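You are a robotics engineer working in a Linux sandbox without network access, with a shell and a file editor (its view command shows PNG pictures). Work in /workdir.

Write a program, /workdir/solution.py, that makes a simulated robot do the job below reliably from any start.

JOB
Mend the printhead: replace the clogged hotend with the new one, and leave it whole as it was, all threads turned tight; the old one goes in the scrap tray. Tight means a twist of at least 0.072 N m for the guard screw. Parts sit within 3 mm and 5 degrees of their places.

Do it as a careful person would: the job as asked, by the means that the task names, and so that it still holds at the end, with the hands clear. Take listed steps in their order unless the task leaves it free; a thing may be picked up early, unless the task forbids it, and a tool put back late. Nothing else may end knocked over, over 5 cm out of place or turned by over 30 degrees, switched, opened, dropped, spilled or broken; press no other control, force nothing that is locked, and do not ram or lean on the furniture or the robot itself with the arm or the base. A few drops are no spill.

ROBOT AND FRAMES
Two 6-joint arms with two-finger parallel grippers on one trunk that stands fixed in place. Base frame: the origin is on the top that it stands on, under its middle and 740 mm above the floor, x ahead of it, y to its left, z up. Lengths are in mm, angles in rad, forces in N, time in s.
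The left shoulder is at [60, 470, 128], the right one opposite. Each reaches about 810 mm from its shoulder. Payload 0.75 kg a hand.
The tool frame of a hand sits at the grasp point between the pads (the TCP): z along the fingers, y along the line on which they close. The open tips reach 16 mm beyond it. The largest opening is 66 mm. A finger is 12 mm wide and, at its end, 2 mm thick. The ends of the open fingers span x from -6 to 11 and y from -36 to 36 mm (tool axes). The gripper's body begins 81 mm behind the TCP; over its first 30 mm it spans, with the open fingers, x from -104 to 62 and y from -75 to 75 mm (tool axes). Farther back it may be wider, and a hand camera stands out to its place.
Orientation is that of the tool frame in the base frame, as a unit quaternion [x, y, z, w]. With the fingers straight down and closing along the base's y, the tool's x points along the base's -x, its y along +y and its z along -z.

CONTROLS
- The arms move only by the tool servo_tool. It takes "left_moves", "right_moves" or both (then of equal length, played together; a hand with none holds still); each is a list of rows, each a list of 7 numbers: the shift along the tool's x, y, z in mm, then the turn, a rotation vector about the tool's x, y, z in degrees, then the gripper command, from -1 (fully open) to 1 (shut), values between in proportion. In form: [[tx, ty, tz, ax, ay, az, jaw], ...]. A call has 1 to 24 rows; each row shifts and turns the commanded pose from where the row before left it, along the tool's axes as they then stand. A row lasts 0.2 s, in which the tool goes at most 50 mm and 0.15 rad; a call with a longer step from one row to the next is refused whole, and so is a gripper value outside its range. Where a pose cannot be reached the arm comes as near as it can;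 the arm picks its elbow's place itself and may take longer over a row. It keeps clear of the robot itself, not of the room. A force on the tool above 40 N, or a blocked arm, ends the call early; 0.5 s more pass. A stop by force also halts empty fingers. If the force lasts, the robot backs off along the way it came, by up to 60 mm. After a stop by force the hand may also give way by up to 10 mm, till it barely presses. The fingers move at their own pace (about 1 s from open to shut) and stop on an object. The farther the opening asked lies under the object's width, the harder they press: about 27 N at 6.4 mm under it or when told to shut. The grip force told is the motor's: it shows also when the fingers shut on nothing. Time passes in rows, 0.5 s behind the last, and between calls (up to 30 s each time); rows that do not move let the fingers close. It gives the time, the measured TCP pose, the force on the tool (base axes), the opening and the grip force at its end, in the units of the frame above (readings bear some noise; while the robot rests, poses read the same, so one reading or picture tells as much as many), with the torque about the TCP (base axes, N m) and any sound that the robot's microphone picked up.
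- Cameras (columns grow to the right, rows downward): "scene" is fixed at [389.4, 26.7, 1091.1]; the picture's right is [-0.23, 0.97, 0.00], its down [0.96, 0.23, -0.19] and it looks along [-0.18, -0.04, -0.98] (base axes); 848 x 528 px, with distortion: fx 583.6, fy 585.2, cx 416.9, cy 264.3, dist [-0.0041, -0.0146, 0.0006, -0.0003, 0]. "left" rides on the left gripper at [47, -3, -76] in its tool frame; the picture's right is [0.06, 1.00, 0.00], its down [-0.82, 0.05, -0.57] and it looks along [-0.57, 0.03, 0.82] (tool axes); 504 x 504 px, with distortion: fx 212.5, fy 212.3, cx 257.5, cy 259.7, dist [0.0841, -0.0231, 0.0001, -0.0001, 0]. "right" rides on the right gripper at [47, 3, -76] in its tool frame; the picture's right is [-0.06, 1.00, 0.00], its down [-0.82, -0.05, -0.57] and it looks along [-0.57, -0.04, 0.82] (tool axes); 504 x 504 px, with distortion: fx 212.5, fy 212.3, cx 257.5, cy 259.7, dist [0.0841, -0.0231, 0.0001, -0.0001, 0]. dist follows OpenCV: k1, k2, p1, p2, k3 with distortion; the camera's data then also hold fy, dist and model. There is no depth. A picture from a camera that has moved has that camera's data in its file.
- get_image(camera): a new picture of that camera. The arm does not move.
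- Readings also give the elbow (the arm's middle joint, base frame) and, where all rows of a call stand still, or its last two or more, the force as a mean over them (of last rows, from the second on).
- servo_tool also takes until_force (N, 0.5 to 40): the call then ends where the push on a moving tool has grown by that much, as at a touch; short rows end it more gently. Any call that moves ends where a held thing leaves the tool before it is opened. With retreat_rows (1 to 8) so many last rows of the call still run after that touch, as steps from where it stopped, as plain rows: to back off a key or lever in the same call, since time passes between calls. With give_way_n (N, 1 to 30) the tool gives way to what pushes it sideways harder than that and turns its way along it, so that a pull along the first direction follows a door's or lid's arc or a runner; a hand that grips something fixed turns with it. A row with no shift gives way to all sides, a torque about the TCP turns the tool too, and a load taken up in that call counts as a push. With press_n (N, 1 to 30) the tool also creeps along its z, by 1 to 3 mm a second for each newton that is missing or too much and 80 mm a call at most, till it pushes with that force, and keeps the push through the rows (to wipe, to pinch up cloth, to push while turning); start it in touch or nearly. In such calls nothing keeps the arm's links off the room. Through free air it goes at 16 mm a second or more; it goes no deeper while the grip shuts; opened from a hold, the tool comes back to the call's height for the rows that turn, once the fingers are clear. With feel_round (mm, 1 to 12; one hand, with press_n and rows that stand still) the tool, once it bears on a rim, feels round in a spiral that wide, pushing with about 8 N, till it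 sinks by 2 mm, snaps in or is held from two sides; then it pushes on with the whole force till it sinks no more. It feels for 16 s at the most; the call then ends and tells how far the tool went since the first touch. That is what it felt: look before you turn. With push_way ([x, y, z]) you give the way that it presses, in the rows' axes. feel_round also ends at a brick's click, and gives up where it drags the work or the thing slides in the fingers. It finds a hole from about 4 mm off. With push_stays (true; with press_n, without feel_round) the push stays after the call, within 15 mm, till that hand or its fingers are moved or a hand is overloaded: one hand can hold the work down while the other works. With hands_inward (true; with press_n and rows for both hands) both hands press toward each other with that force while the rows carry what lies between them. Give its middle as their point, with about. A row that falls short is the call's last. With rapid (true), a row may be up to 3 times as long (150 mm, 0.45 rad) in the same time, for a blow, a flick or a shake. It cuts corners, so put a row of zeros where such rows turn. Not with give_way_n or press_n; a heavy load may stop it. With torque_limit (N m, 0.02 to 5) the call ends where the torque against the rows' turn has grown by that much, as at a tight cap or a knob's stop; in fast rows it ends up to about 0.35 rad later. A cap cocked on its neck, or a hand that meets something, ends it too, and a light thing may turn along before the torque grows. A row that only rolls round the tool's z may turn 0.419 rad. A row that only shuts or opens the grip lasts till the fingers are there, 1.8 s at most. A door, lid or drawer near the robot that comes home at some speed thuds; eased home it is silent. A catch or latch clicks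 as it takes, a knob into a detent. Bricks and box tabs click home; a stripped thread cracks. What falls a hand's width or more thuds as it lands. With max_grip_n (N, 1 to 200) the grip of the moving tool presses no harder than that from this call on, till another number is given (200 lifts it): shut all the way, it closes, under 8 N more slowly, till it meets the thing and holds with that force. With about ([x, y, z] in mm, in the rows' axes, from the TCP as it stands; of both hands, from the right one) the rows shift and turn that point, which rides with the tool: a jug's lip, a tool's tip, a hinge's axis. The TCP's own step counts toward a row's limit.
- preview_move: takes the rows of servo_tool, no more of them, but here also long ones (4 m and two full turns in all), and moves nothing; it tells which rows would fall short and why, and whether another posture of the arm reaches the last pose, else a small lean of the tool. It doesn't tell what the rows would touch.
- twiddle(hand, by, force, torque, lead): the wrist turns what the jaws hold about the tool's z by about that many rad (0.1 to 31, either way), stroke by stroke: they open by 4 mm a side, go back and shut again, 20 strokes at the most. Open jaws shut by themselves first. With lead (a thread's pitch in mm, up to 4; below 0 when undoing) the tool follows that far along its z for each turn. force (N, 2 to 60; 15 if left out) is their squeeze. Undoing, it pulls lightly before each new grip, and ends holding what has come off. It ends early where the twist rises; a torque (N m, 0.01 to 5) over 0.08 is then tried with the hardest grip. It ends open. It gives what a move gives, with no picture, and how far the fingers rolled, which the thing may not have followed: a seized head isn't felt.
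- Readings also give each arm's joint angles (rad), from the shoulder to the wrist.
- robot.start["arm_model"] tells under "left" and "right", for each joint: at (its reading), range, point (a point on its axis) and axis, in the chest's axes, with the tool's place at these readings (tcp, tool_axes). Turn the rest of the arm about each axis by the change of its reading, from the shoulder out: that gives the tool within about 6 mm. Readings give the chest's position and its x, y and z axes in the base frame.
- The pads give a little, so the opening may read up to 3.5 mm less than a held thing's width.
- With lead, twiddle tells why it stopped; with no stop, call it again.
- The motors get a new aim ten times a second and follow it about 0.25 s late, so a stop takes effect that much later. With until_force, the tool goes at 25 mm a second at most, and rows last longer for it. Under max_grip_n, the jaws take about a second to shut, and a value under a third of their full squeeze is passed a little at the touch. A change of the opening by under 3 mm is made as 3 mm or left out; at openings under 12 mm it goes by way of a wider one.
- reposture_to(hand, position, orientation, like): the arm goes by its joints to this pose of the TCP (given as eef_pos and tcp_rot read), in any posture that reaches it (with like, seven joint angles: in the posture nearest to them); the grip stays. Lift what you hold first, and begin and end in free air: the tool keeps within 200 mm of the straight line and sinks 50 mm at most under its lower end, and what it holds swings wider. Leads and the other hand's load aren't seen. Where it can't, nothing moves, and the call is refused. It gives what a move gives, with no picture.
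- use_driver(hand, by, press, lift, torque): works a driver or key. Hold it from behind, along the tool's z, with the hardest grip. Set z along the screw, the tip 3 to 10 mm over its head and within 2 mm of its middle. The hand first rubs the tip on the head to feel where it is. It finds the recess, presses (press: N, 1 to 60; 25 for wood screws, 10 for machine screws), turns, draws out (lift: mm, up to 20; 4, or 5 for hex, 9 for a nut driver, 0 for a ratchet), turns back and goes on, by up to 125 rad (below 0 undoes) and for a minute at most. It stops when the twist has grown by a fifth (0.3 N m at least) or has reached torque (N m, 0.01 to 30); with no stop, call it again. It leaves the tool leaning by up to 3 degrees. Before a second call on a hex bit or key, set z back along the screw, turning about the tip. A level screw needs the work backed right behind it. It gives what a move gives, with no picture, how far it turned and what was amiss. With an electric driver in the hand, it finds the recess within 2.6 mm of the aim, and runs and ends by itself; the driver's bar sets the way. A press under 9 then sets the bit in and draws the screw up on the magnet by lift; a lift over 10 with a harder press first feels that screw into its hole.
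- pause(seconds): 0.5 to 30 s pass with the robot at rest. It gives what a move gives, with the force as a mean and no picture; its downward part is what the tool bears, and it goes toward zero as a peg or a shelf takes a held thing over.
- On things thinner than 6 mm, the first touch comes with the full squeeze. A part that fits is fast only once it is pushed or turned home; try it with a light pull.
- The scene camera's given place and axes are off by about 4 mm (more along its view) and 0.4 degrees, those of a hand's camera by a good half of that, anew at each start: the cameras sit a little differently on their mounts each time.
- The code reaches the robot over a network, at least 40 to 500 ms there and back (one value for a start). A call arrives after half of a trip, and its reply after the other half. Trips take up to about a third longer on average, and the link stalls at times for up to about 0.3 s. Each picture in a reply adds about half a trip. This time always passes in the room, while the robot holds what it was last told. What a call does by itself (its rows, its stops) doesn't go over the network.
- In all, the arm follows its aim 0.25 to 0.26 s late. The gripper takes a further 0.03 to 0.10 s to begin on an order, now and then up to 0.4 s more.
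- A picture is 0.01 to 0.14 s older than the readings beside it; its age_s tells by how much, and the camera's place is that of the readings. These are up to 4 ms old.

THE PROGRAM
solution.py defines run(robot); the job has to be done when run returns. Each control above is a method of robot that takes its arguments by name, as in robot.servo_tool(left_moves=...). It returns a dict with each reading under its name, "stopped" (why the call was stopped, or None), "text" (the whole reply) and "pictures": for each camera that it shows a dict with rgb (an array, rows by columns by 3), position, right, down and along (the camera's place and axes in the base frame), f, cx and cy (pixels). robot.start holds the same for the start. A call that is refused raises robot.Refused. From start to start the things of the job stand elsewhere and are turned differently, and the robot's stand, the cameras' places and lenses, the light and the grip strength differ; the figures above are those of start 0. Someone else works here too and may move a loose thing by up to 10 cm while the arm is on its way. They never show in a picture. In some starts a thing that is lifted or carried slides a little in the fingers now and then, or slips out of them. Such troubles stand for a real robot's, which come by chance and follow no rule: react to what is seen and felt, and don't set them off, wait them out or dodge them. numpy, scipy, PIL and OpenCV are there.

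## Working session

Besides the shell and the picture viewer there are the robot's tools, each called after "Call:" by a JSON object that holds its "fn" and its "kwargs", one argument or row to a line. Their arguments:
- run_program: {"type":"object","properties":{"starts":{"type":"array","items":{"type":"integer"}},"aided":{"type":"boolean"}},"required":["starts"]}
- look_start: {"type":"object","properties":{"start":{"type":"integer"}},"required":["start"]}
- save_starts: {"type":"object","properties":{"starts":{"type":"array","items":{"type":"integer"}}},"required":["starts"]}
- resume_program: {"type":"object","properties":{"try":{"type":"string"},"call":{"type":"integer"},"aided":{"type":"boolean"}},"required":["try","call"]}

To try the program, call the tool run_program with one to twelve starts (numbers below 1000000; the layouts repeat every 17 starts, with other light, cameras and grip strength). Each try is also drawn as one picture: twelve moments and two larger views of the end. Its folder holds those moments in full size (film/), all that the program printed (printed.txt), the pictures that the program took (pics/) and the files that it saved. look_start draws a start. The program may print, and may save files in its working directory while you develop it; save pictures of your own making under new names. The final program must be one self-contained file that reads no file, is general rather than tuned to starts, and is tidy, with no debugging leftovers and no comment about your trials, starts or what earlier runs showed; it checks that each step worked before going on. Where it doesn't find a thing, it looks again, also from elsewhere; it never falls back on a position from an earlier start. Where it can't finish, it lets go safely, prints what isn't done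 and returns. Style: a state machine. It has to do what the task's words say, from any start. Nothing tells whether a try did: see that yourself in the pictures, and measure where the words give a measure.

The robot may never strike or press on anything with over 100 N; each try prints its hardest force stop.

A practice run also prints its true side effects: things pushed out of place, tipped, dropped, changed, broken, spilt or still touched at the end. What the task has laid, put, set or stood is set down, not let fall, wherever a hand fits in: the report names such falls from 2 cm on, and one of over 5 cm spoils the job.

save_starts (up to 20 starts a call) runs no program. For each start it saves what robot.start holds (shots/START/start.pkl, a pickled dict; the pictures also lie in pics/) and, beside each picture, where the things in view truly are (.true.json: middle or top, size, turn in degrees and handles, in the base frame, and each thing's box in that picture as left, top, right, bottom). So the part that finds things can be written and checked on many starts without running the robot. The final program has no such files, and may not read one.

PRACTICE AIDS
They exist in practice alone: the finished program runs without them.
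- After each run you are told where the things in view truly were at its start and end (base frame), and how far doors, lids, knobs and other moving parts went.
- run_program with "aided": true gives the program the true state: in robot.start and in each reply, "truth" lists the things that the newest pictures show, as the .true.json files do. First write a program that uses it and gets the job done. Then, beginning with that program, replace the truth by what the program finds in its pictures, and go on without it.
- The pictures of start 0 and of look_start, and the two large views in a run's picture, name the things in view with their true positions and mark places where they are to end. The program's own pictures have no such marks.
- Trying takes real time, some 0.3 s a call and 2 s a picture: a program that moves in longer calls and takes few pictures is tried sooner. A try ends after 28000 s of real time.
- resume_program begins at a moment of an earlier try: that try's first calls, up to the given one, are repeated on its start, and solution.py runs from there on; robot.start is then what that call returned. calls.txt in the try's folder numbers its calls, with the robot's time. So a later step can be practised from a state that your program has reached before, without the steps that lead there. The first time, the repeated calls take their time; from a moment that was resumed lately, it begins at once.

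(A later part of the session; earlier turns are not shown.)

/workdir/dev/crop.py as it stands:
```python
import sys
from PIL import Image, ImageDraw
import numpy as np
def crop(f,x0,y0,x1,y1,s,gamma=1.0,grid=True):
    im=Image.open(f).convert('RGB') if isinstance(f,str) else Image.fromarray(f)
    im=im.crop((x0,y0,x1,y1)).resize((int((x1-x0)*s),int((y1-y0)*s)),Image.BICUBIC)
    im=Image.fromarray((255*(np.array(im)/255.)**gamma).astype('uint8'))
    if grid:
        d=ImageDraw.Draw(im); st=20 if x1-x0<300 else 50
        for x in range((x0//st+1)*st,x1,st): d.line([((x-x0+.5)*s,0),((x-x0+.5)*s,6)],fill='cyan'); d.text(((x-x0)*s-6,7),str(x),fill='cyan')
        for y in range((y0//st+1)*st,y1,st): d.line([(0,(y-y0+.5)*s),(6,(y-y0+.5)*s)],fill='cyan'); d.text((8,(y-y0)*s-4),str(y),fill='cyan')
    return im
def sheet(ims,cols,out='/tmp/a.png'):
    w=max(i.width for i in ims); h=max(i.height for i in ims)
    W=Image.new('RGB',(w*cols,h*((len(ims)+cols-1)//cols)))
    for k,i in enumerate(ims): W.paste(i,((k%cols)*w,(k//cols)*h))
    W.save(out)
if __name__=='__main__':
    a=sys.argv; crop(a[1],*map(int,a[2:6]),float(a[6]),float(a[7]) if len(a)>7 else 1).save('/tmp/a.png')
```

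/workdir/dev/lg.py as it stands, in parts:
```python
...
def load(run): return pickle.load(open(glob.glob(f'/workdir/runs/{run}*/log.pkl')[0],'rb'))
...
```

```bash
cd /workdir; cat src/30_shapes.py; cat dev/mk.sh dev/tr.sh dev/dbg.py dev/lg.py dev/ed.py
```

```text
# --------------------------------------------------------------------------- what the things look like
# The printhead's frame lies on the table under the carriage's middle, x from the nozzle to the motor.
# Each part is described where it sits in that frame.

POST_X, POST_Y = -7.0, 30.0
HEAD_TOP, THREAD = 61.0, 4.0
TIP = 16.0


def nest_edges(eye):
    return [outline(rectangle(-71.5, 71.5, -47.5, 47.5, 6), 5.7, 12.5, eye, TEAL),
            outline(hole(rectangle(-67.2, 67.2, -43, 43, 8)), None, 12.5, eye, TEAL),
            outline(rectangle(-80, 80, -65.9, 65.9, 10), 0, 3.7, eye, PALE)]


def carriage_edges(eye):
    rows = [outline(circle(41.1, 0, 7.85, 16), 40.9, 40.9, eye, DARK),
            outline(rectangle(-9.8, -3.9, -12.1, 12.1, 2.5, 1.5), 10.8, None, eye, ORANGE)]
    for side in (1, -1):
        rows += [outline(circle(POST_X, side * 29.9, 2.33, 10), 53.5, 53.5, eye, DARK),
                 cylinder((POST_X, side * 29.9, 15), (POST_X, side * 29.9, 29), 7.05, eye, BRIGHT),
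                 outline(rectangle(-9.8, -3.9, *sorted((side * 6.8, side * 12.1)), 1.5, 1.2), None, 27.3, eye, ORANGE)]
    return rows


def post_holes(top, eye, colour):
    return [outline(hole(circle(POST_X, side * POST_Y, 4.25)), None, top, eye, colour) for side in (1, -1)]


def guard_edges(eye):
    return [outline(rectangle(-52, 0, -38, 38, 3.5, 7), 54.3, 57, eye, YELLOW),
            outline(hole(circle(-29, 0, 17.8, 24)), 54.3, 57, eye, YELLOW)]


def duct_edges(eye):
    ring = rectangle(-52.1, 0.1, -38.1, 38.1, 3.5, 6.5)
    beside_rim = (ring[:, 2] < 0) & (np.abs(ring[:, 1]) < 24)
    return [outline(ring[~beside_rim], 39.4, 43.5, eye, GREEN)] + post_holes(43.5, eye, GREEN)


def fan_edges(eye):
    return [outline(circle(-29, 0, 6.87, 16), 52.5, 52.5, eye, BRIGHT)]


def clamp_edges(eye):
    return [outline(rectangle(-14.1, 0.1, -37.7, 37.7, 2.5, 4), 31.3, 39.5, eye, RED)] + post_holes(39.5, eye, RED)


def hotend_shape(block_colour, fin_colour):
    def hotend_edges(eye):
        rim = circle(0, 23, 8, 22)
        rim = rim[(((eye[1:] - rim[:, :2]) * rim[:, 2:]).sum(1) > 0) == (eye[0] < 0)]
        radial = np.c_[np.zeros(len(rim)), rim[:, 2:]]
        return [silhouette((-57.6, -44.4, -10.2, 10.2, 11.7, 34), 2.8, eye, block_colour, 1.7),
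                cylinder((-39, 0, 23), (-18, 0, 23), 11, eye, fin_colour, 4),
                cylinder((-8.5, 0, 23), (-5, 0, 23), 6, eye, ANY, 1.5),
                edges(np.c_[np.full(len(rim), -0.6), rim[:, :2]], unit(radial + X), np.cross(radial, X), ANY)]

    boxes = [(-57, -46, -9, 9, 13, 33), (-42, -15, -8, 8, 13, 34), (-15, 0, -5, 5, 17, 30), (-65, -58, -4, 4, 19, 27)]
    return Shape(hotend_edges, boxes, (-51.5, 0, 28), block_colour, 3.0)


def screw_edges(eye):
    return [outline(circle(0, 0, 3.8, 20), HEAD_TOP - 2.2, HEAD_TOP - 0.9, eye, STEEL)]


def driver_edges(eye):
    """The electric driver: its frame lies at the bit's tip, z up its axis, x along its way bar."""
    rows = [silhouette((-20.6, 20.6, -20.3, 20.3, 111.7, 219.4), 4.7, eye, GREEN),
            cylinder((0, 0, 8), (0, 0, 76), 3.1, eye, ANY), cylinder((0, 0, 93), (0, 0, 96), 14.4, eye, DARK, 1.5)]
    if abs(eye[1]) > 45:
        pad = rectangle(-12.85, 12.85, 126, 189.5, 4)
        outward = np.c_[pad[:, 2], np.zeros(len(pad)), pad[:, 3]]
        points = np.c_[pad[:, 0], np.full(len(pad), np.sign(eye[1]) * 21.5), pad[:, 1]]
        rows.append(edges(points, outward, np.cross(outward, Y), (0.3, -1.0, 0.2)))
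    return rows


def bar_shape(red_side, red_out):
    """The driver's way bar, with its red end toward the given side of x. With that end out, it drives screws in."""
    def bar_edges(eye):
        ends = ((red_side, 30 if red_out else 20, RED), (-red_side, 20 if red_out else 30, GREEN))
        return [silhouette((*sorted((side * 12, side * length)), -5, 5, 98, 106), 0.5, eye, colour, 1.5) for side, length, colour in ends]

    return Shape(bar_edges, [(-14, 14, -12, 12, 90, 111)], (0, 0, 102))


def block_edges(eye):
    """The tool block: its frame lies under the electric driver's hole, y toward the hand screwdriver."""
    ring = rectangle(-35, 35, -52.5, 137.5, 8)
    return [cylinder((0, 83.5, 128), (0, 83.5, 184), 15, eye, YELLOW, 4),
            outline(ring, 70, 70, eye, (0.8, 0.8, 0.4)), outline(ring, 0, None, eye, DARK),
            outline(circle(0, 0, 5.1, 14), 70, 70, eye, DARK)]


def tray_edges(eye):
    return [outline(rectangle(-64, 64, -54, 54, 6), 0, 26, eye, RED)]


def leaflet_edges(eye):
    """The leaflet: its frame lies at the middle of its page's foot, x toward its back."""
    ring = rectangle(0, 297, -210, 210, 12)
    page = np.array([(0.451, 0, 0.892), Y])
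    return [edges(ring[:, :2] @ page, ring[:, 2:] @ page, ring[:, :1:-1] @ page, WHITE)]


NEST = Shape(nest_edges, [(-79, 79, -65, 65, 0, 3), (-66, 66, -42, 42, 0, 10)])
CARRIAGE = Shape(carriage_edges, [(19, 64, -22, 22, 12, 41), (1, 20, -19, 19, 12, 33), (32, 50, -28, -21, 12, 36),
                                  (-13, -1, 24, 36, 12, 32), (-13, -1, -36, -24, 12, 32),
                                  (-11, -3, 26, 34, 32, 53), (-11, -3, -34, -26, 32, 53)])
GUARD = Shape(guard_edges, [(-52, 0, -38, 38, 54, 57)], (-26, 0, 57), YELLOW)
DUCT = Shape(duct_edges, [(-52, 0, -38, 38, 40, 43.5), (-50, -17, -21, 21, 10, 40)], (-26, 0, 44), GREEN)
FAN = Shape(fan_edges, [(-49, -9, -20, 20, 44, 53)], (-29, 0, 53))
CLAMP = Shape(clamp_edges, [(-14, 0, -37, 37, 32, 39.5)], (-7, 0, 40), RED, 3.0)
NEW_HOTEND = hotend_shape(BLUE, PALE)
OLD_HOTEND = hotend_shape(DARK, DARK)
SCREW = Shape(screw_edges, [(-3, 3, -3, 3, 58, HEAD_TOP)], (0, 0, HEAD_TOP), STEEL)
PRINTHEAD = Shape(lambda eye: nest_edges(eye) + guard_edges(eye),
                  [(-52, 0, -38, 38, 54, 57), (-52, 0, -36, 36, 32, 44), (-64, 64, -22, 22, 10, 41), (-79, 79, -65, 65, 0, 3)],
                  GUARD.mark, YELLOW, 6.0)
DRIVER = Shape(driver_edges, [(-19, 19, -19, 19, 111, 219), (-10, 10, -10, 10, 82, 110), (-2, 2, -2, 2, 0, 82)],
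               (0, 0, 165), GREEN, 6.0)
BLOCK = Shape(block_edges, [(-34, 34, -52, 137, 0, 69), (-11, 11, 72, 95, 70, 196)], (0, 83.5, 155), YELLOW, 6.0)
MAST = Shape(lambda eye: [], [(-42, 42, -42, 42, 0, 95)] + [(-0.29 * z - 22, -0.29 * z + 22, -19, 19, z + 70, z + 115)
                                                            for z in range(20, 600, 45)])
TRAY = Shape(tray_edges, [(-65, 65, -55, 55, 0, 4), (-64, -61, -54, 54, 0, 25), (61, 64, -54, 54, 0, 25),
                          (-64, 64, -54, -51, 0, 25), (-64, 64, 51, 54, 0, 25)], (0, 0, 10), RED, 8.0)
LEAFLET = Shape(leaflet_edges, [(0.505 * z + 8, 193 - 0.2 * z, -209, 209, 0, z + 14) for z in np.linspace(0, 250, 11)],
                (67, 0, 132), WHITE, 16.0)


def finger_lines(opening):
    """For each finger, in the tool's frame: the corners of its outline as the hand's camera sees it."""
    corners = np.array([(13.67, 13.45, -10), (8.87, 0.69, TIP), (8.87, 0, TIP), (-1.25, -0.05, TIP), (-10.58, 2.52, -10)])
    return [(corners + (0, opening / 2, 0)) * (1, side, 1) for side in (1, -1)]


def finger_shape(opening):
    rows = []
    for corners, side in zip(finger_lines(opening), (1, -1)):
        for first, outward, shares in ((0, X, np.linspace(0, 0.9, 14)), (2, -Y * side, np.linspace(0.2, 0.8, 8)),
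                                       (3, -Y * side, np.linspace(0.1, 1.3, 14))):
            way = corners[first + 1] - corners[first]
            rows.append(edges(corners[first] + shares[:, None] * way, outward, unit(way), DARK))
    return Shape(lambda eye: rows)


def blank_fingers(picture, mount, opening):
    """Marks what the fingers and the gripper hide in a hand camera's picture."""
    hidden = np.zeros(picture.clear.shape, np.uint8)
    for corners, side in zip(finger_lines(opening), (1, -1)):
        back, far = corners[1] + 2.6 * (corners[0] - corners[1]), corners[3] + 3 * (corners[4] - corners[3])
        knuckle = np.array([(29, opening / 2 + 4, -45), (29, 95, -45), (-25, 95, -62), (-25, opening / 2 + 4, -62)])
        for polygon in ([back, corners[1], corners[3], far, far + (0, side * 90, 0)], knuckle * (1, side, 1)):
            dense = np.vstack([np.linspace(a, b, 12) for a, b in zip(polygon, np.roll(polygon, -1, 0))])
            cv2.fillPoly(hidden, [np.round(picture.project(apply(inverse(mount), dense))).astype(np.int32)], 1)
    hidden[int(0.93 * len(hidden)):] = 1
    picture.clear[cv2.dilate(hidden, np.ones((7, 7), np.uint8)) > 0] = 0
#!/bin/bash
# usage: mk.sh 'python expression for run(robot)' [extra files]
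cd /workdir; e="$1"; shift; cat src/*.py dev/harness.py "$@" > solution.py; printf "\n\ndef run(robot):\n    $e\n" >> solution.py; python3 -m py_compile solution.py; python3 -m pyflakes solution.py 2>/dev/null | head
#!/bin/bash
# compact trace: tr.sh NNN [from-pattern]
sed -E 's/ (carri|hoten|clamp|duct|fan|guard|screw|print):[0-9.]+/&/g; s/array//g; s/ +/ /g; s/\[ /[/g; s/ \]/]/g; s/:0\.([0-9][0-9])/\1/g; s/:1\.00/99/g' /workdir/runs/$1*/trace.txt | sed -n "/${2:-.}/,\$p"


# ---- development helpers
import pickle as _pk, os as _os
np.set_printoptions(suppress=True, linewidth=200, precision=2)
_K = np.array([1, 1, 1, 1 / DEG, 1 / DEG, 1 / DEG])
class Tap:
    """Logs every call to log.pkl (pictures only by number)."""
    def __init__(s, r): s._r = r; s.start = r.start; s.Refused = r.Refused; s.log = []; s.n = 0
    def __getattr__(s, k):
        f = getattr(s._r, k)
        def g(**kw):
            r = f(**kw); s.n += 1
            s.log.append((s.n, k, kw, {a: b for a, b in r.items() if a != 'pictures'})); return r
        return g
    def save(s): _pk.dump(s.log, open('log.pkl', 'wb'))
def say(a, tag, H=np.eye(4)):
    T = inverse(H) @ a.true(); r = a.reply
    print(f'[{a.robot.n}] {tag}: t={r["clock"]:.0f} tip', apply(T, [0, 0, TIP]), 'z', T[:2, 2] / DEG, 'yaw %.1f' % (yaw_of(T) / DEG), 'F', a.force.round(1), 'Tz', r[a.side + '_ft_torque'][2], 'op', a.opening, r[a.side + '_gripper_force'], r['stopped'] or '', r.get('sound', ''))
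def overlay(pic, placed, name, z=2):
    im = cv2.resize(pic.rgb.astype('uint8'), None, fx=z, fy=z, interpolation=cv2.INTER_CUBIC)
    for rows, (sh, T) in zip(visible_edges(pic, placed), placed):
        for p in pic.project(apply(T, rows[:, :3])): cv2.circle(im, tuple(int(v) for v in np.round((p * z + (z - 1) / 2) * 16)), 14, (255, 0, 255), -1, cv2.LINE_AA, 4)
    cv2.imwrite(name, im[..., ::-1])
def ck(a, name):
    print('CK', name, a.robot.n)
    _pk.dump((a.robot.n, {k: v for k, v in a.__dict__.items() if k not in ('robot', 'reply')}), open(f'ck_{name}.pkl', 'wb'))
def restore(robot, run, name):
    import glob
    a = Arm.__new__(Arm); robot.n, d = _pk.load(open(glob.glob(f'/workdir/runs/{run}*/ck_{name}.pkl')[0], 'rb')); a.__dict__.update(d); a.robot = robot
    a.note(robot.start if a.side + '_eef_pos' in robot.start else robot.pause(seconds=0.5)); return a
import pickle,sys,glob
sys.path.insert(0,'/workdir/dev')
from sn import *
def load(run): return pickle.load(open(glob.glob(f'/workdir/runs/{run}*/log.pkl')[0],'rb'))
def rd(r,s): return pose(r[s+'_eef_pos'],Rotation.from_quat(r[s+'_tcp_rot']).as_matrix())
def show(run,a,b,side,point=(0,0,0),names=()):
    for n,k,kw,r in load(run):
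        if a<=n<=b and k!='get_image' and side+'_eef_pos' in r:
            mv=kw.get(side+'_moves'); q=np.delete(r[side+'_joint angles'],2)
            t=[(x.get('pivot') or x.get('centre')) for x in r.get('truth',[]) if any(m in x['name'] for m in names)]
            print(n,f"{r['clock']:.1f}",len(mv) if mv else '-',apply(rd(r,side),point).round(1),(q*1000).round().astype(int),np.round(r[side+'_contact_force']),r[side+'_opening'],r.get('heard') or '',*t)
def O(run,n):
    f=glob.glob(f'/workdir/runs/{run}*/o_{n}.pkl')[0]; p=snapload(f); p.d=pickle.load(open(f,'rb')); return p
SH={'printhead':NEST,'carriage':CARRIAGE,'fan guard':GUARD,'fan duct':DUCT,'neck clamp':CLAMP,'clogged hotend':OLD_HOTEND,'new hotend':NEW_HOTEND,'small fan':FAN,'left guard screw':SCREW,'right guard screw':SCREW,'electric driver':DRIVER,'tool block':BLOCK,'scrap tray':TRAY,'leaflet':LEAFLET}
def ov(run,n,box=None,s=2,gamma=.7):
    p=O(run,n); return over(p,[(SH[k],p.d['placed'][k]) for k in p.d['drawn']],box,s,gamma)
def CK(run,n): return pickle.load(open(glob.glob(f'/workdir/runs/{run}*/ck_{n}.pkl')[0],'rb'))
class _R:
    start=pickle.load(open('/workdir/shots/2/start.pkl','rb'))
def cmds(run,ckn,a,b,side,point=(0,0,0),ckrun=None):
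    d=CK(ckrun or run,ckn); arm=Arm(_R,side); arm.__dict__.update(d['arms'][side=='right']); c=arm.command; ql=arm.joints(arm.read)
    for n,k,kw,r in load(run):
        if n<=ckn: continue
        mv=kw.get(side+'_moves')
        if mv:
            for m in mv: c=c@pose(m[:3],np.array(m[3:6])*DEG)
            R=rd(r,side)
            if a<=n<=b:
                q=np.delete(r[side+'_joint angles'],2); qc=arm.joints(c)
                print(n,len(mv),'tip',apply(R,point).round(1),'q',(q*1000).round().astype(int),'c-q',((qc-q)*1000).round().astype(int),'dq',((q-ql)*1000).round().astype(int),np.round(r[side+'_contact_force']))
            ql=np.delete(r[side+'_joint angles'],2)
            if r.get('stopped'): c=R
import glob
def sub(f,a,b,n=1):
    f=glob.glob(f'/workdir/src/{f}*.py')[0] if f.isdigit() else f
    s=open(f).read(); assert a in s,(f,a); assert n==0 or s.count(a)==n,(f,a,s.count(a)); open(f,'w').write(s.replace(a,b))
def between(f,a,b,new):
    f=glob.glob(f'/workdir/src/{f}*.py')[0] if f.isdigit() else f
    s=open(f).read(); i=s.index(a); j=s.index(b,i+1) if b else len(s); open(f,'w').write(s[:i]+new+s[j:])
```

```bash
cd /workdir; cat dev/harness.py; cat dev/sn.py | head -60; dev/tr.sh 057 tighten | cut -c1-220 | head -120
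```

```text
# ---- development harness
import pickle as _pk, glob as _glob, time as _time, traceback as _tb
np.set_printoptions(suppress=True, linewidth=220, precision=2)
_K = np.array([1, 1, 1, 1 / DEG, 1 / DEG, 1 / DEG])
_LOG = open('trace.txt', 'w')
def T(*a): print(*a, file=_LOG, flush=True)
class Tap:
    def __init__(s, r): s._r = r; s.start = r.start; s.Refused = r.Refused; s.log = []; s.n = 0; s.truth = {}; s.clock = 0
    def __getattr__(s, k):
        f = getattr(s._r, k)
        def g(**kw):
            r = f(**kw); s.n += 1; s.clock = r.get('clock', s.clock)
            if 'truth' in r: s.truth = r['truth']
            if r.get('heard') or r.get('stopped'): T(f'[{s.n}] !!', r.get('heard'), r.get('stopped'))
            s.log.append((s.n, k, kw, {a: b for a, b in r.items() if a not in ('pictures', 'text')})); return r
        return g
_TRUE = {'fan guard': ('fan guard', (-26, 0, 53.5)), 'fan duct': ('fan duct', (-26, 0, 29)), 'neck clamp': ('neck clamp', (-7, 0, 34.5)), 'new hotend': ('new hotend', (-32, 0, 23)),
         'clogged hotend': ('clogged hotend', (-32, 0, 23)), 'carriage': ('printhead carriage', (0, 0, 30)), 'electric driver': ('electric cross screwdriver shaft', (0, 0, 0)),
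         'tool block': ('tool block', (0, 42.5, 35)), 'scrap tray': ('scrap tray', (0, 0, 13)), 'small fan': ('small fan', (-29, 0, 49))}
def tru(job, th):
    n, p = _TRUE.get(th.name, (None, None))
    for t in job.robot.truth or []:
        if t['name'] == n and ('pivot' if 'shaft' in n else 'centre') in t:
            c = np.array(t['pivot' if 'shaft' in n else 'centre'], float)
            return f' est{apply(th.pose, p).round(1)} true{c} y{(yaw_of(th.pose)/DEG-90+180)%360-180:.1f}/{t.get("yaw")} t{tilt_of(th.pose)/DEG:.1f}/{t.get("tilt", t.get("axis"))}'
    return ''
def scr(job): return [(t['centre'], t['yaw'], t['tilt']) for t in job.robot.truth or [] if t['name'] == 'guard screw']
def dump(job):
    ref = lambda o: None if o is None else ('arm', o.side) if isinstance(o, Arm) else ('thing', o.name)
    return dict(n=job.robot.n, near=job.near.side, arms=[{k: v for k, v in a.__dict__.items() if k not in ('robot', 'reply', 'other')} for a in job.arms],
                things={t.name: dict(on=ref(t.on), place=t.place, doubt=t.doubt, state=getattr(t, 'state', None)) for t in job.bench.all},
                job={k: v for k, v in job.__dict__.items() if k in ('bar', 'bar_as_found', 'driver_home')}, room=job.room and job.room.map, scene=job.bench.scene_change)
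def undump(job, d, reply):
    job.robot.n = d['n']; arms = {a.side: a for a in job.arms}; th = {t.name: t for t in job.bench.all}
    for a, v in zip(job.arms, d['arms']):
        a.__dict__.update(v); a.trim = np.zeros(3); a.robot = job.robot
        if reply:
            a.note(reply); assert norm(a.read[:3, 3] - v['read'][:3, 3]) < 5, 'replay differs from the checkpoint'
    job.near = arms[d['near']]; job.far = [a for a in job.arms if a is not job.near][0]
    for n, v in d['things'].items():
        t = th[n]; t.place, t.doubt = v['place'], v['doubt']; t.on = v['on'] and (arms if v['on'][0] == 'arm' else th)[v['on'][1]]
        if v['state']: t.state = v['state']
    job.__dict__.update(d['job']); job.room = Room.__new__(Room); job.room.map = d['room']; job.bench.scene_change = d['scene']
def ck(job, name):
    T(f'=== {name} call {job.robot.n} t={job.robot.clock:.0f}'); _pk.dump(dump(job), open(f'ck_{job.robot.n}.pkl', 'wb'))
def instrument(job, stop=None):
    b = job.bench; obs = b.observe
    def observe(arm, *subjects, picture=None, **kw):
        picture = picture or arm.picture(); before = arm.pose; d0 = dump(job); n0 = len(arm.sightings); s0 = arm.slack
        sh = obs(arm, *subjects, picture=picture, **kw); n = job.robot.n
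        _pk.dump(dict(rgb=picture.rgb.astype('uint8'), clear=picture.clear > 0, focal=picture.focal, centre=picture.centre, dist=picture.dist, cam=arm.pose @ arm.mount, cam0=picture.camera,
                      tool=arm.pose, read=arm.read, truth=job.robot.truth, side=arm.side, before=d0, subjects=[s.name for s in subjects], kw=kw,
                      placed={t.name: t.pose for t in b.things}, drawn=[t.name for t in sh]), open(f'o_{n}.pkl', 'wb'))
        T(f'[{n}] obs {arm.side[0]}', (twist_of(inverse(before) @ arm.pose) * _K).round(1) if arm.slack is not s0 else '-', ' '.join(f'{t.name.split()[-1][:5]}:{v:.2f}' for t, v in sh.items()), *[tru(job, s) for s in subjects], *[('H', apply(inverse(job.carriage.pose), s.pose[:3, 3] if s is job.driver else s.middle).round(1)) for s in subjects if norm(s.middle - job.nest.middle) < 250], *([scr(job)] if any(isinstance(s, Screw) for s in subjects) else []))
        return sh
    b.observe = observe; sp = b.spot
    def spot(thing, *a, **kw):
        r = sp(thing, *a, **kw); T(f'[{job.robot.n}] spot', thing.name, r and (thing.pose[:2, 3].round(), round(yaw_of(thing.pose) / DEG)), tru(job, thing) if r else ''); return r
    b.spot = spot
    for name in [k for k in vars(Job) if not k.startswith('_') and callable(vars(Job)[k]) and k not in ('run', 'over', 'raised', 'grasp_for', 'check_hold', 'read_bar')]:
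        def wrapd(f=getattr(job, name), name=name):
            def g(*a, **kw):
                if f.__func__.__code__.co_argcount == 1 and name not in ('map_room', 'look_round'): ck(job, name)
                else: T(f'[{job.robot.n}] t={job.robot.clock:.0f} >', name, *[getattr(x, 'name', getattr(x, 'side', '')) for x in a])
                if name == stop: raise SystemExit
                r = f(*a, **kw)
                if name in ('set_bit', 'run_driver', 'screw_height', 'draw_off', 'lower'): T('   ->', name, r, *([scr(job)] if a and a[0] is job.guard else []))
                return r
            return g
        setattr(job, name, wrapd())
def begin(robot, resume=None, stop=None):
    robot = Tap(robot)
    if resume:
        run_, call = resume; d = _pk.load(open(_glob.glob(f'/workdir/runs/{run_}*/ck_{call}.pkl')[0], 'rb'))
        reply = robot.start if 'left_eef_pos' in robot.start else robot._r.pause(seconds=0.5)
        robot.start = _pk.load(open('/workdir/shots/2/start.pkl', 'rb')); job = Job(robot); undump(job, d, reply)
        if reply is not robot._r.start: robot.n += 1
    else: job = Job(robot)
    instrument(job, stop); return job
def harness(robot, body, resume=None, stop=None):
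    job = begin(robot, resume, stop)
    try: body(job)
    except SystemExit: print('stopped')
    except BaseException: _tb.print_exc(limit=-3); T(_tb.format_exc())
    finally: ck(job, 'end'); _pk.dump(job.robot.log, open('log.pkl', 'wb')); print('t', job.robot.clock, 'calls', job.robot.n)
import pickle,sys,glob
sys.path.insert(0,'/workdir/dev')
for f in sorted(glob.glob('/workdir/src/*.py')): exec(open(f).read())
from crop import crop,sheet
np.set_printoptions(suppress=True,linewidth=200,precision=2)
def snapload(f):
    d=pickle.load(open(f,'rb')); p=Picture.__new__(Picture); p.rgb=d['rgb'].astype(np.float32); p.log=np.log(cv2.GaussianBlur(p.rgb,(0,0),0.8)+8)
    p.camera=d['cam']; p.focal=d['focal']; p.centre=d['centre']; p.dist=d['dist']; p.clear=d['clear'].astype(np.float32); p.tool=d['tool']; p.read=d['read']; p.truth=d['truth']; return p
def on_plane(p,px,F,axis,val):
    """pixel -> point in frame F on the plane coordinate[axis]=val"""
    o=apply(inverse(F),p.camera[:3,3]); r=p.rays(px)@F[:3,:3]
    return o+r*((val-o[axis])/r[:,axis:axis+1])
def rectify(p,F,axis,val,a0,a1,b0,b1,s=5,gamma=.7,tick=10):
    """orthophoto of the plane axis=val in frame F; other two axes span a0..a1 (right), b0..b1 (up)"""
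    from PIL import Image,ImageDraw
    A=np.arange(a0,a1,1/s)+.5/s; B=np.arange(b1,b0,-1/s)-.5/s; g=np.zeros((len(B),len(A),3)); o=[k for k in range(3) if k!=axis]
    g[...,o[0]]=A[None]; g[...,o[1]]=B[:,None]; g[...,axis]=val
    px=p.pixels(apply(F,g)).astype(np.float32); im=cv2.remap(p.rgb,px[...,0],px[...,1],cv2.INTER_CUBIC)
    im=Image.fromarray((255*(np.clip(im,0,255)/255)**gamma).astype('uint8')); d=ImageDraw.Draw(im)
    for x in range(int(np.ceil(a0/tick))*tick,int(a1),tick):
        d.text(((x-a0)*s-6,0),str(x),fill='cyan')
        for y in range(int(np.ceil(b0/tick))*tick,int(b1),tick): d.rectangle([(x-a0)*s-1,(b1-y)*s-1,(x-a0)*s,(b1-y)*s],fill='cyan')
    for y in range(int(np.ceil(b0/tick))*tick,int(b1),tick): d.text((0,(b1-y)*s-5),str(y),fill='cyan')
    return im
H2=flat(188,70)
def fixcam(p,H=H2,shapes=None,verbose=True):
    shapes=shapes or [NEST,CARRIAGE]; C=p.camera
    sc=lambda x:[(s,inverse(C@from_twist(x))@H) for s in shapes]
    f=Fit(p,sc,[3,3,3,.015,.015,.015],(8,6,4,3,2,1.5)); p.camera=C@from_twist(f.x)
    if verbose: print(f.x*[1,1,1,57,57,57],f.spread*[1,1,1,57,57,57],f.hits,f.shown)
    return p
def over(p,placed,box=None,s=2,gamma=.7):
    from PIL import Image
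    box=box or (0,0,p.rgb.shape[1],p.rgb.shape[0]); x0,y0,x1,y1=box
    im=np.array(crop(p.rgb.astype('uint8'),*box,s,gamma,False))
    pl=[(sh,inverse(p.camera)@T) for sh,T in placed]
    for rows,(sh,T) in zip(visible_edges(p,pl),pl):
        if not len(rows): continue
        spot,nrm,found=find_steps(p,T,rows,2); found=found>.12; px=p.project(apply(T,rows[:,:3]))
        ok=found&(np.abs(((px-spot)*nrm).sum(1))<0.8)
        for q,g in zip(px,ok): cv2.circle(im,tuple(int(v) for v in np.round(((q-(x0,y0))*s+(s-1)/2)*16)),18,(0,255,255) if g else (255,0,255),-1,cv2.LINE_AA,4)
    return Image.fromarray(im)
def L(n): return snapload(glob.glob(f'/workdir/runs/{n[:3]}*/s_{n[3:]}.pkl')[0])
=== tighten call 434 t=551
[434] t=551 > work_screws 
=== take_driver call 434 t=551
[436] obs r - drive94 est[245.3 -188.6 6.2] true[245. -190. 6.] y-108.8/None t1.4/[0.01, -0.03, 1.0]
[438] obs r - drive95 block78 est[245.2 -188.6 6.9] true[245. -190. 6.] y-108.4/None t1.3/[0.01, -0.03, 1.0] est[260.7 -149.9 35.7] true[261. -151. 35.] y-110.8/-111.0 t0.2/0
[448] obs r - drive79 est[243.7 -187.4 102.2] true[243. -189. 101.] y-108.4/None t1.9/[0.02, -0.04, 1.0]
[448] t=570 > set_bar 
[451] obs r - drive66 est[163.2 27.3 162.2] true[163. 26. 162.] y-88.8/None t14.8/[0.0, -0.27, 0.96]
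[451] obs r - drive65 est[163.2 27.3 162.2] true[163. 26. 162.] y-88.8/None t14.8/[0.0, -0.27, 0.96]
[453] obs l - drive86 est[164. 29. 163.3] true[164. 28. 163.] y-89.1/None t15.3/[-0.01, -0.27, 0.96]
[456] obs l - drive91 est[163.7 30.2 163.8] true[164. 28. 163.] y-89.3/None t15.5/[-0.01, -0.27, 0.96]
[459] !! click None
[462] obs l - drive88 est[166.4 30.9 164.9] true[166. 29. 164.] y-92.1/None t15.5/[-0.01, -0.27, 0.96]
[464] obs r - drive63 est[166.2 30. 164.4] true[166. 29. 164.] y-89.4/None t15.1/[-0.01, -0.27, 0.96]
[464] obs r - drive61 est[166.1 30.1 164.4] true[166. 29. 164.] y-89.2/None t15.2/[-0.01, -0.27, 0.96]
[464] t=597 > turn_screw right guard screw 
[466] obs r [-0.9 0.8 -0.3 -0.1 -0.4 0.1] print96 carri50 hoten88 clamp00 duct00 fan81 guard72 drive82 est[181. 41.7 88.9] true[182. 39. 88.] y-103.5/None t0.4/[0.0, -0.01, 1.0]
[469] obs l [0.4 0.1 -0.1 0.2 -0.2 -0.] print81 carri65 hoten89 clamp00 duct37 fan44 guard71 screw75 drive79 est[180.8 40.3 73.7] true[181. 38. 74.] y-103.2/None t0.4/[0.01, 0.0, 1.0] ('H', ([-6. , -31.7, 73.8])) ('H', (
[472] obs l [1. -1.2 0.3 0.2 0.4 0.1] print81 carri65 hoten00 clamp70 duct62 fan44 guard86 screw45 drive83 est[179.9 39.9 71.6] true[181. 37. 71.] y-103.4/None t0.6/[0.01, 0.01, 1.0] ('H', ([-6.8, -32. , 71.7])) ('H', ([
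[472] t=612 > set_bit right guard screw 
[476] obs l [0. 0.1 0.1 -0. 0. -0.] print80 carri68 hoten00 clamp73 duct60 fan31 guard84 drive85 est[179.7 42.1 70.] true[180. 40. 70.] y-103.6/None t0.2/[0.0, 0.0, 1.0] ('H', ([-7. , -29.8, 70.1]))
[480] obs l [-0. -0.2 -0. -0. -0. 0.] print82 carri73 hoten00 clamp80 duct65 fan31 guard87 drive89 est[179.5 41. 68.3] true[180. 39. 68.] y-103.7/None t0.1/[0.0, 0.0, 1.0] ('H', ([-7.2, -30.9, 68.3]))
 -> set_bit True
[481] t=623 > run_driver 
[488] !! click None
 -> run_driver True
[493] obs r [0.5 0.7 -0.5 0.3 -0.2 0.] print99 carri50 hoten79 clamp00 duct00 fan62 guard74 drive85 est[181. 42.4 76.8] true[183. 41. 76.] y-102.8/None t0.6/[0.0, -0.01, 1.0] ('H', ([-5.8, -29.7, 76.8]))
[493] t=634 > screw_height right guard screw
[494] obs l [-0.2 0.1 -1.1 0.1 0.2 -0.1] print82 carri63 hoten00 clamp70 duct61 fan38 guard81 screw45 ('H', ([-6.7, -30.7, 65.2])) [([181.0, 100.0, 58.0], -19.0, 0), ([181.0, 40.0, 54.0], -137.0, 0)]
 -> screw_height 4.161273008410433
[496] obs l [-0.3 -0.1 -0.1 -0. 0.1 0.] print80 carri61 hoten00 clamp60 duct65 fan25 guard82 screw60 drive81 est[181.5 43.2 77.6] true[183. 41. 76.] y-103.2/None t0.8/[0.0, -0.01, 1.0] ('H', ([-5.3, -29. , 77.6])) ('H', 
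[499] obs l [0.6 -0.2 -0.7 -0. -0.1 0.1] print83 carri61 hoten89 clamp00 duct32 fan62 guard69 screw70 drive78 est[182.5 44.4 80.3] true[184. 42. 80.] y-103.1/None t1.2/[0.0, -0.02, 1.0] ('H', ([-4.4, -27.8, 80.2])) ('H',
[499] t=644 > set_bit right guard screw 
[501] obs l [-0.3 -0.1 0.3 0. 0. 0.] print82 carri61 hoten89 clamp00 duct37 fan62 guard68 drive72 est[181.1 42.1 64.3] true[182. 40. 64.] y-103.1/None t0.3/[0.0, 0.0, 1.0] ('H', ([-5.8, -30.1, 64.2]))
[505] obs l [-0.1 -0.4 0.2 -0. 0. 0.] print81 carri65 hoten99 clamp00 duct47 fan62 guard70 drive71 est[180.5 41.6 65.1] true[182. 40. 65.] y-103.3/None t0.2/[0.0, 0.0, 1.0] ('H', ([-6.4, -30.7, 65.]))
 -> set_bit True
[506] t=652 > run_driver 
[508] !! click None
[514] !! click None
 -> run_driver True
[518] obs r [1.8 -0.5 0.6 -0.2 -0.3 -0.4] print85 carri25 hoten65 clamp00 duct00 fan56 guard59 drive86 est[182.6 42.8 71.2] true[183. 41. 71.] y-102.7/None t0.9/[-0.01, 0.0, 1.0] ('H', ([-4.4, -29.5, 71.]))
[518] t=662 > screw_height right guard screw
[519] obs l [0.9 0.2 2.8 0.1 0.1 -0.1] print64 carri41 hoten75 clamp00 duct16 fan62 guard49 screw60 ('H', ([-6.8, -30.6, 62.8])) [([181.0, 100.0, 59.0], -20.0, 5), ([181.0, 39.0, 60.0], -138.0, 5)]
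 -> screw_height 1.8060113710391974
[521] obs l [0.6 -0.2 0.1 -0.1 -0.1 0.] print60 carri42 hoten55 clamp00 duct16 fan62 guard49 screw95 drive74 est[182.5 43.2 69.9] true[184. 42. 73.] y-102.5/None t0.8/[-0.01, -0.01, 1.0] ('H', ([-4.4, -29.1, 69.8])) ('H'
[524] obs l [0.5 -1. 2.2 -0.1 0.4 0.] print66 carri23 hoten00 clamp50 duct28 fan00 guard57 screw80 drive86 est[182.8 44.8 73.5] true[184. 43. 76.] y-102.7/None t1.1/[-0.01, -0.01, 1.0] ('H', ([-4.1, -27.5, 73.3])) ('H', 
[524] t=672 > set_bit right guard screw 
[528] obs l [-0.3 -0.1 0.2 -0. 0.1 0.] print63 carri22 hoten00 clamp53 duct35 fan25 guard61 drive89 est[179.4 42.1 67.5] true[180. 40. 69.] y-103.1/None t0.4/[0.01, 0.0, 1.0] ('H', ([-7.5, -30.1, 67.4]))
[530] obs l [0.1 -0.2 -0.5 0. -0. -0.] print66 carri22 hoten00 clamp50 duct35 fan25 guard63 drive92 est[178.8 41.4 68.3] true[180. 40. 70.] y-103.3/None t0.3/[0.01, 0.0, 1.0] ('H', ([-8.1, -30.8, 68.2]))
 -> set_bit True
[531] t=680 > run_driver 
[533] !! click None
 -> run_driver True
[543] obs r [0.2 -0.2 -0.1 -0.2 -0. -0.] print87 carri28 hoten44 clamp12 duct00 fan56 guard52 drive84 est[179. 41.5 82.2] true[180. 40. 83.] y-103.0/None t0.6/[0.01, 0.0, 1.0] ('H', ([-7.9, -30.8, 82.]))
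[543] t=690 > screw_height right guard screw
[544] obs l [0.6 0. -0.3 0. -0.3 0.] print72 carri15 hoten00 clamp30 duct22 fan12 guard59 screw80 ('H', ([-7.7, -30.6, 64.8])) [([181.0, 99.0, 59.0], -20.0, 5), ([181.0, 39.0, 60.0], -139.0, 5)]
 -> screw_height 3.8028194316169674
[546] obs l [0.2 0.2 -0.5 0. -0.1 -0.] print79 carri23 hoten12 clamp50 duct33 fan00 guard60 screw90 drive86 est[179.4 43.7 82.6] true[180. 41. 83.] y-103.3/None t0.5/[0.01, 0.0, 1.0] ('H', ([-7.5, -28.5, 82.4])) ('H', ([
[549] obs l [1.6 -0.5 0.2 0.1 -0.1 -0.1] print65 carri24 hoten26 clamp00 duct21 fan00 guard44 screw85 drive78 est[179.2 43.5 84.1] true[181. 42. 85.] y-103.4/None t0.4/[0.01, -0.01, 1.0] ('H', ([-7.8, -30.8, 64.9])) [([1
[549] t=700 > set_bit right guard screw 
[551] obs l [0.2 -0.2 0.3 0. -0.2 0.1] print66 carri19 hoten16 clamp00 duct00 fan00 guard44 drive67 est[179.9 41.7 70.] true[181. 40. 71.] y-103.2/None t0.1/[0.0, -0.01, 1.0] ('H', ([-7.1, -30.5, 69.8]))
[554] obs l [0.2 0.2 0.2 -0. -0.1 -0.] print68 carri19 hoten21 clamp00 duct05 fan00 guard42 drive67 est[178.9 42.1 69.6] true[180. 40. 70.] y-103.1/None t0.5/[0.0, -0.01, 1.0] ('H', ([-8. , -30.1, 69.4]))
 -> set_bit True
[555] t=707 > run_driver 
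[558] !! click None
 -> run_driver True
[567] obs r [0.3 -0.3 -0.2 -0.1 -0.1 -0.2] print84 carri32 hoten53 clamp12 duct00 fan62 guard61 drive91 est[181.9 39.3 83.3] true[183. 38. 84.] y-103.1/None t0.2/[0.0, 0.01, 1.0]
[567] t=718 > screw_height right guard screw
[568] obs l [-0.3 -0.4 1.4 -0.2 0.1 0.1] print62 carri29 hoten55 clamp00 duct11 fan00 guard53 screw90 ('H', ([-7.8, -30.6, 63.7])) [([181.0, 100.0, 59.0], -20.0, 5), ([181.0, 40.0, 60.0], -139.0, 5)]
 -> screw_height 2.653693709884301
[570] obs l [0.4 -0.4 0.1 -0.2 -0.1 0.1] print62 carri33 hoten80 clamp00 duct16 fan25 guard50 screw90 drive78 est[181.4 39.6 81.8] true[183. 38. 84.] y-103.1/None t0.1/[0.0, 0.0, 1.0] ('H', ([-5.6, -32.6, 81.7])) ('H', (
[573] obs l [0.6 -0.9 1.7 0. 0.4 0.1] print62 carri22 hoten00 clamp43 duct42 fan00 guard57 screw65 drive84 est[180.9 40.9 83.9] true[182. 40. 86.] y-103.1/None t0.1/[0.0, 0.0, 1.0] ('H', ([-7.9, -30.5, 64.])) [([181.0, 1
[573] t=728 > set_bit right guard screw 
[576] obs l [-0.3 -0.1 -0.4 -0. 0.1 -0.] print72 carri07 hoten00 clamp50 duct37 fan00 guard57 drive88 est[178.6 42.4 69.8] true[180. 41. 71.] y-103.1/None t0.1/[0.0, 0.0, 1.0] ('H', ([-8.4, -29.8, 69.6]))
[580] obs l [-0.4 -0. 0.2 -0. 0.1 -0.] print66 carri17 hoten00 clamp47 duct39 fan00 guard61 drive79 est[178.9 41.3 68.5] true[180. 40. 70.] y-103.1/None t0.2/[0.0, 0.0, 1.0] ('H', ([-8. , -30.9, 68.3]))
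 -> set_bit True
[581] t=737 > run_driver 
[583] !! click None
 -> run_driver True
[593] obs r [-1.6 0.2 0.5 0.1 0.2 0.4] print90 carri12 hoten64 clamp00 duct00 fan62 guard42 drive83 est[181.2 41.7 78.9] true[182. 39. 79.] y-103.3/None t0.6/[0.0, 0.01, 1.0] ('H', ([-5.7, -30.6, 78.7]))
[593] t=748 > screw_height right guard screw
[594] obs l [0.3 -0.3 -0.4 -0. -0.1 0.1] print77 carri12 hoten12 clamp50 duct29 fan00 guard34 screw70 ('H', ([-7.7, -30.6, 66.4])) [([181.0, 97.0, 59.0], -20.0, 5), ([181.0, 37.0, 60.0], -141.0, 5)]
 -> screw_height 5.359026069433639
=== recover call 594 t=748
=== end call 594 t=748
```

```bash
cd /workdir; cat > /tmp/a.py <<'E'
import sys; sys.path.insert(0,'/workdir/dev')
from lg import *
L=load('057')
for n,k,kw,r in L:
    if 474<=n<=524:
        if k=='get_image':
            t=[(x['name'][:12],x.get('centre') or x.get('pivot'),x.get('turn')) for x in r.get('truth',[]) if any(m in x['name'] for m in ('carriage','screw','electric'))]
            print(n,k,kw,t)
        else:
            s='right' if kw.get('right_moves') else 'left'
            print(n,f"{r['clock']:.1f}",s,len(kw.get(s+'_moves',[])),np.round(r['right_eef_pos'],1),np.round(r['right_contact_force']),np.round(r['right_ft_torque'],2),r.get('heard') or '',r['stopped'] or '')
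E
python3 /tmp/a.py | cut -c1-330
```

```text
474 615.5 right 4 [178.3  41.  215.1] [-0.  2.  1.] [-0.19  0.05 -0.07]  
475 616.9 right 4 [177.5  42.3 217.5] [-1.  1.  2.] [-0.22  0.03 -0.13]  
476 get_image {'camera': 'left'} [('guard screw', [181.0, 100.0, 58.0], None), ('guard screw', [181.0, 40.0, 58.0], None), ('electric cro', [181.0, 39.0, 223.0], None), ('electric cro', [181.0, 40.0, 119.0], None), ('printhead ca', [188.0, 70.0, 30.0], None), ('cross screwd', [277.0, -114.0, 101.0], None), ('screw block', [48.0,
477 618.7 right 4 [178.6  41.8 216.3] [-0.  1.  2.] [-0.17  0.01 -0.07]  
478 620.1 right 4 [177.   41.6 218.4] [-2.  2.  2.] [-0.16  0.04 -0.12]  
479 621.5 right 4 [177.2  41.2 215.8] [-0.  2.  1.] [-0.18  0.02 -0.08]  
480 get_image {'camera': 'left'} [('guard screw', [181.0, 100.0, 58.0], None), ('guard screw', [181.0, 40.0, 58.0], None), ('electric cro', [181.0, 38.0, 221.0], None), ('electric cro', [181.0, 38.0, 117.0], None), ('printhead ca', [188.0, 70.0, 30.0], None), ('cross screwd', [277.0, -114.0, 101.0], None), ('screw block', [48.0,
481 623.2 right 3 [177.2  42.1 210.8] [-1.  2.  7.] [-0.65  0.21 -0.06]  
482 624.0 right 1 [177.2  42.2 210.6] [ 0.  6. 11.] [-0.52  0.06 -0.11]  
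483 624.8 right 1 [177.1  42.3 210. ] [-0.  3.  9.] [ 0.25  0.11 -0.07]  
484 625.8 right 1 [176.9  42.1 208.9] [-1.  4. 14.] [ 0.55 -0.1  -0.06]  
485 626.5 right 1 [176.9  42.2 207.3] [-2. -3. 12.] [ 0.44 -0.07 -0.07]  
486 627.3 right 1 [177.   42.2 206. ] [ 2.  7. 19.] [-0.19  0.17  0.08]  
487 628.1 right 1 [176.3  42.4 204.8] [ 2.  8. 18.] [-0.2   0.45  0.69]  
488 628.9 right 1 [176.5  42.4 204.8] [-0.  2. 17.] [-0.19  0.16  0.34] click 
489 629.7 right 1 [176.6  42.4 204.8] [-1.  6. 18.] [-0.17  0.1   0.29]  
490 630.5 right 1 [176.6  42.4 204.8] [ 0.  4. 17.] [-0.22  0.08  0.23]  
491 632.1 right 5 [176.7  42.3 205. ] [  2.   5. -10.] [ 0.5  -0.12  0.25]  
492 633.9 right 6 [179.1  42.1 223. ] [ -2.  -2. -10.] [ 0.18 -0.04 -0.1 ]  
493 get_image {'camera': 'right'} [('guard screw', [181.0, 100.0, 58.0], None), ('guard screw', [181.0, 40.0, 54.0], None), ('electric cro', [182.0, 39.0, 229.0], None), ('electric cro', [182.0, 40.0, 125.0], None), ('printhead ca', [188.0, 70.0, 30.0], None), ('cross screwd', [277.0, -114.0, 101.0], None), ('screw block', [48.0
494 get_image {'camera': 'left'} [('guard screw', [181.0, 100.0, 58.0], None), ('guard screw', [181.0, 40.0, 54.0], None), ('electric cro', [182.0, 39.0, 229.0], None), ('electric cro', [183.0, 40.0, 125.0], None), ('printhead ca', [188.0, 70.0, 30.0], None), ('cross screwd', [277.0, -114.0, 101.0], None), ('screw block', [48.0,
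495 635.6 left 1 [179.2  42.3 223.9] [-1.  0. -9.] [ 0.18 -0.02 -0.08]  
496 get_image {'camera': 'left'} [('guard screw', [181.0, 100.0, 58.0], None), ('guard screw', [181.0, 40.0, 54.0], None), ('electric cro', [182.0, 39.0, 229.0], None), ('electric cro', [183.0, 40.0, 126.0], None), ('printhead ca', [188.0, 70.0, 30.0], None), ('cross screwd', [277.0, -114.0, 101.0], None), ('screw block', [48.0,
497 641.9 left 24 [179.7  42.7 226.1] [-1.  1. -6.] [ 0.13 -0.04 -0.09]  
498 643.6 left 6 [179.8  42.7 226.9] [-0.  2. -8.] [ 0.08 -0.04 -0.11]  
499 get_image {'camera': 'left'} [('guard screw', [181.0, 100.0, 58.0], None), ('guard screw', [181.0, 40.0, 54.0], None), ('electric cro', [183.0, 39.0, 232.0], None), ('electric cro', [184.0, 41.0, 129.0], None), ('printhead ca', [188.0, 70.0, 30.0], None), ('screw block', [48.0, 240.0, 7.0], None), ('cross screwd', [277.0, -1
500 645.6 right 4 [179.   43.1 211. ] [-1.  1.  2.] [-0.2   0.04 -0.08]  
501 get_image {'camera': 'left'} [('guard screw', [181.0, 100.0, 58.0], None), ('guard screw', [181.0, 40.0, 54.0], None), ('electric cro', [182.0, 40.0, 217.0], None), ('electric cro', [182.0, 40.0, 113.0], None), ('printhead ca', [188.0, 70.0, 30.0], None), ('screw block', [48.0, 240.0, 7.0], None), ('cross screwd', [277.0, -1
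502 647.5 right 4 [180.2  44.  211.1] [-1.  2.  2.] [-0.22  0.06  0.01]  
503 648.8 right 4 [177.4  43.  210.6] [-2. -2. -1.] [ 0.13 -0.02 -0.1 ]  
504 650.2 right 4 [178.1  42.7 211.9] [-0.  1.  0.] [-0.18  0.1  -0.11]  
505 get_image {'camera': 'left'} [('guard screw', [181.0, 100.0, 58.0], None), ('guard screw', [181.0, 40.0, 54.0], None), ('electric cro', [182.0, 40.0, 218.0], None), ('electric cro', [182.0, 40.0, 114.0], None), ('printhead ca', [188.0, 70.0, 30.0], None), ('screw block', [48.0, 240.0, 7.0], None), ('cross screwd', [277.0, -1
506 652.0 right 3 [178.1  43.8 206.3] [-0.  3.  6.] [-0.6  0.1 -0.1]  
507 652.8 right 1 [178.   43.6 205.3] [-0.  4. 10.] [-0.62  0.17  0.07]  
508 653.6 right 1 [177.7  43.9 205.2] [-0.  1. 13.] [-0.51  0.24  0.11] click 
509 654.4 right 1 [177.6  44.  205.1] [ 1.  5. 20.] [-0.48  0.37  0.26]  
510 655.2 right 1 [177.5  44.1 205. ] [-1. -3. 13.] [0.45 0.12 0.44]  
511 655.9 right 1 [177.5  44.1 204.9] [-2. -0. 14.] [0.38 0.1  0.31]  
512 656.7 right 1 [177.5  44.1 204.8] [-0. -1. 14.] [ 0.39 -0.01  0.29]  
513 657.5 right 1 [177.5  44.1 204.6] [-1. -1. 14.] [0.31 0.24 0.59]  
514 658.3 right 1 [177.4  44.  204.6] [-2. -4. 11.] [ 0.69 -0.14  0.27] click 
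515 659.1 right 1 [177.5  44.  204.6] [-1. -4. 12.] [ 0.69 -0.15  0.24]  
516 660.7 right 5 [177.5  43.9 204.8] [  1.   6. -11.] [ 0.49 -0.2   0.05]  
517 662.3 right 5 [178.9  43.8 218.3] [ 0. -2. -9.] [ 0.16 -0.06  0.13]  
518 get_image {'camera': 'right'} [('guard screw', [181.0, 100.0, 59.0], None), ('guard screw', [181.0, 39.0, 60.0], None), ('electric cro', [182.0, 41.0, 224.0], None), ('electric cro', [183.0, 41.0, 120.0], None), ('printhead ca', [188.0, 67.0, 33.0], None), ('screw block', [48.0, 240.0, 7.0], None), ('cross screwd', [277.0, -
519 get_image {'camera': 'left'} [('guard screw', [181.0, 100.0, 59.0], None), ('guard screw', [181.0, 39.0, 60.0], None), ('electric cro', [182.0, 41.0, 225.0], None), ('electric cro', [183.0, 41.0, 121.0], None), ('printhead ca', [188.0, 67.0, 33.0], None), ('screw block', [48.0, 240.0, 7.0], None), ('cross screwd', [277.0, -1
520 664.1 left 1 [179.1  44.4 219.8] [ 0. -2. -9.] [ 0.11 -0.04  0.11]  
521 get_image {'camera': 'left'} [('guard screw', [181.0, 100.0, 59.0], None), ('guard screw', [181.0, 39.0, 60.0], None), ('electric cro', [182.0, 41.0, 226.0], None), ('electric cro', [183.0, 41.0, 122.0], None), ('printhead ca', [188.0, 67.0, 33.0], None), ('screw block', [48.0, 240.0, 7.0], None), ('cross screwd', [277.0, -1
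522 670.2 left 24 [179.1  44.5 222.2] [ 1.  1. -7.] [ 0.09 -0.06  0.09]  
523 672.0 left 6 [179.   44.8 223. ] [ 1.  2. -5.] [0.09 0.02 0.07]  
524 get_image {'camera': 'left'} [('guard screw', [181.0, 100.0, 59.0], None), ('guard screw', [181.0, 39.0, 60.0], None), ('electric cro', [182.0, 41.0, 229.0], None), ('electric cro', [183.0, 42.0, 125.0], None), ('printhead ca', [188.0, 67.0, 33.0], None), ('cross screwd', [277.0, -114.0, 101.0], None), ('screw block', [48.0,
```

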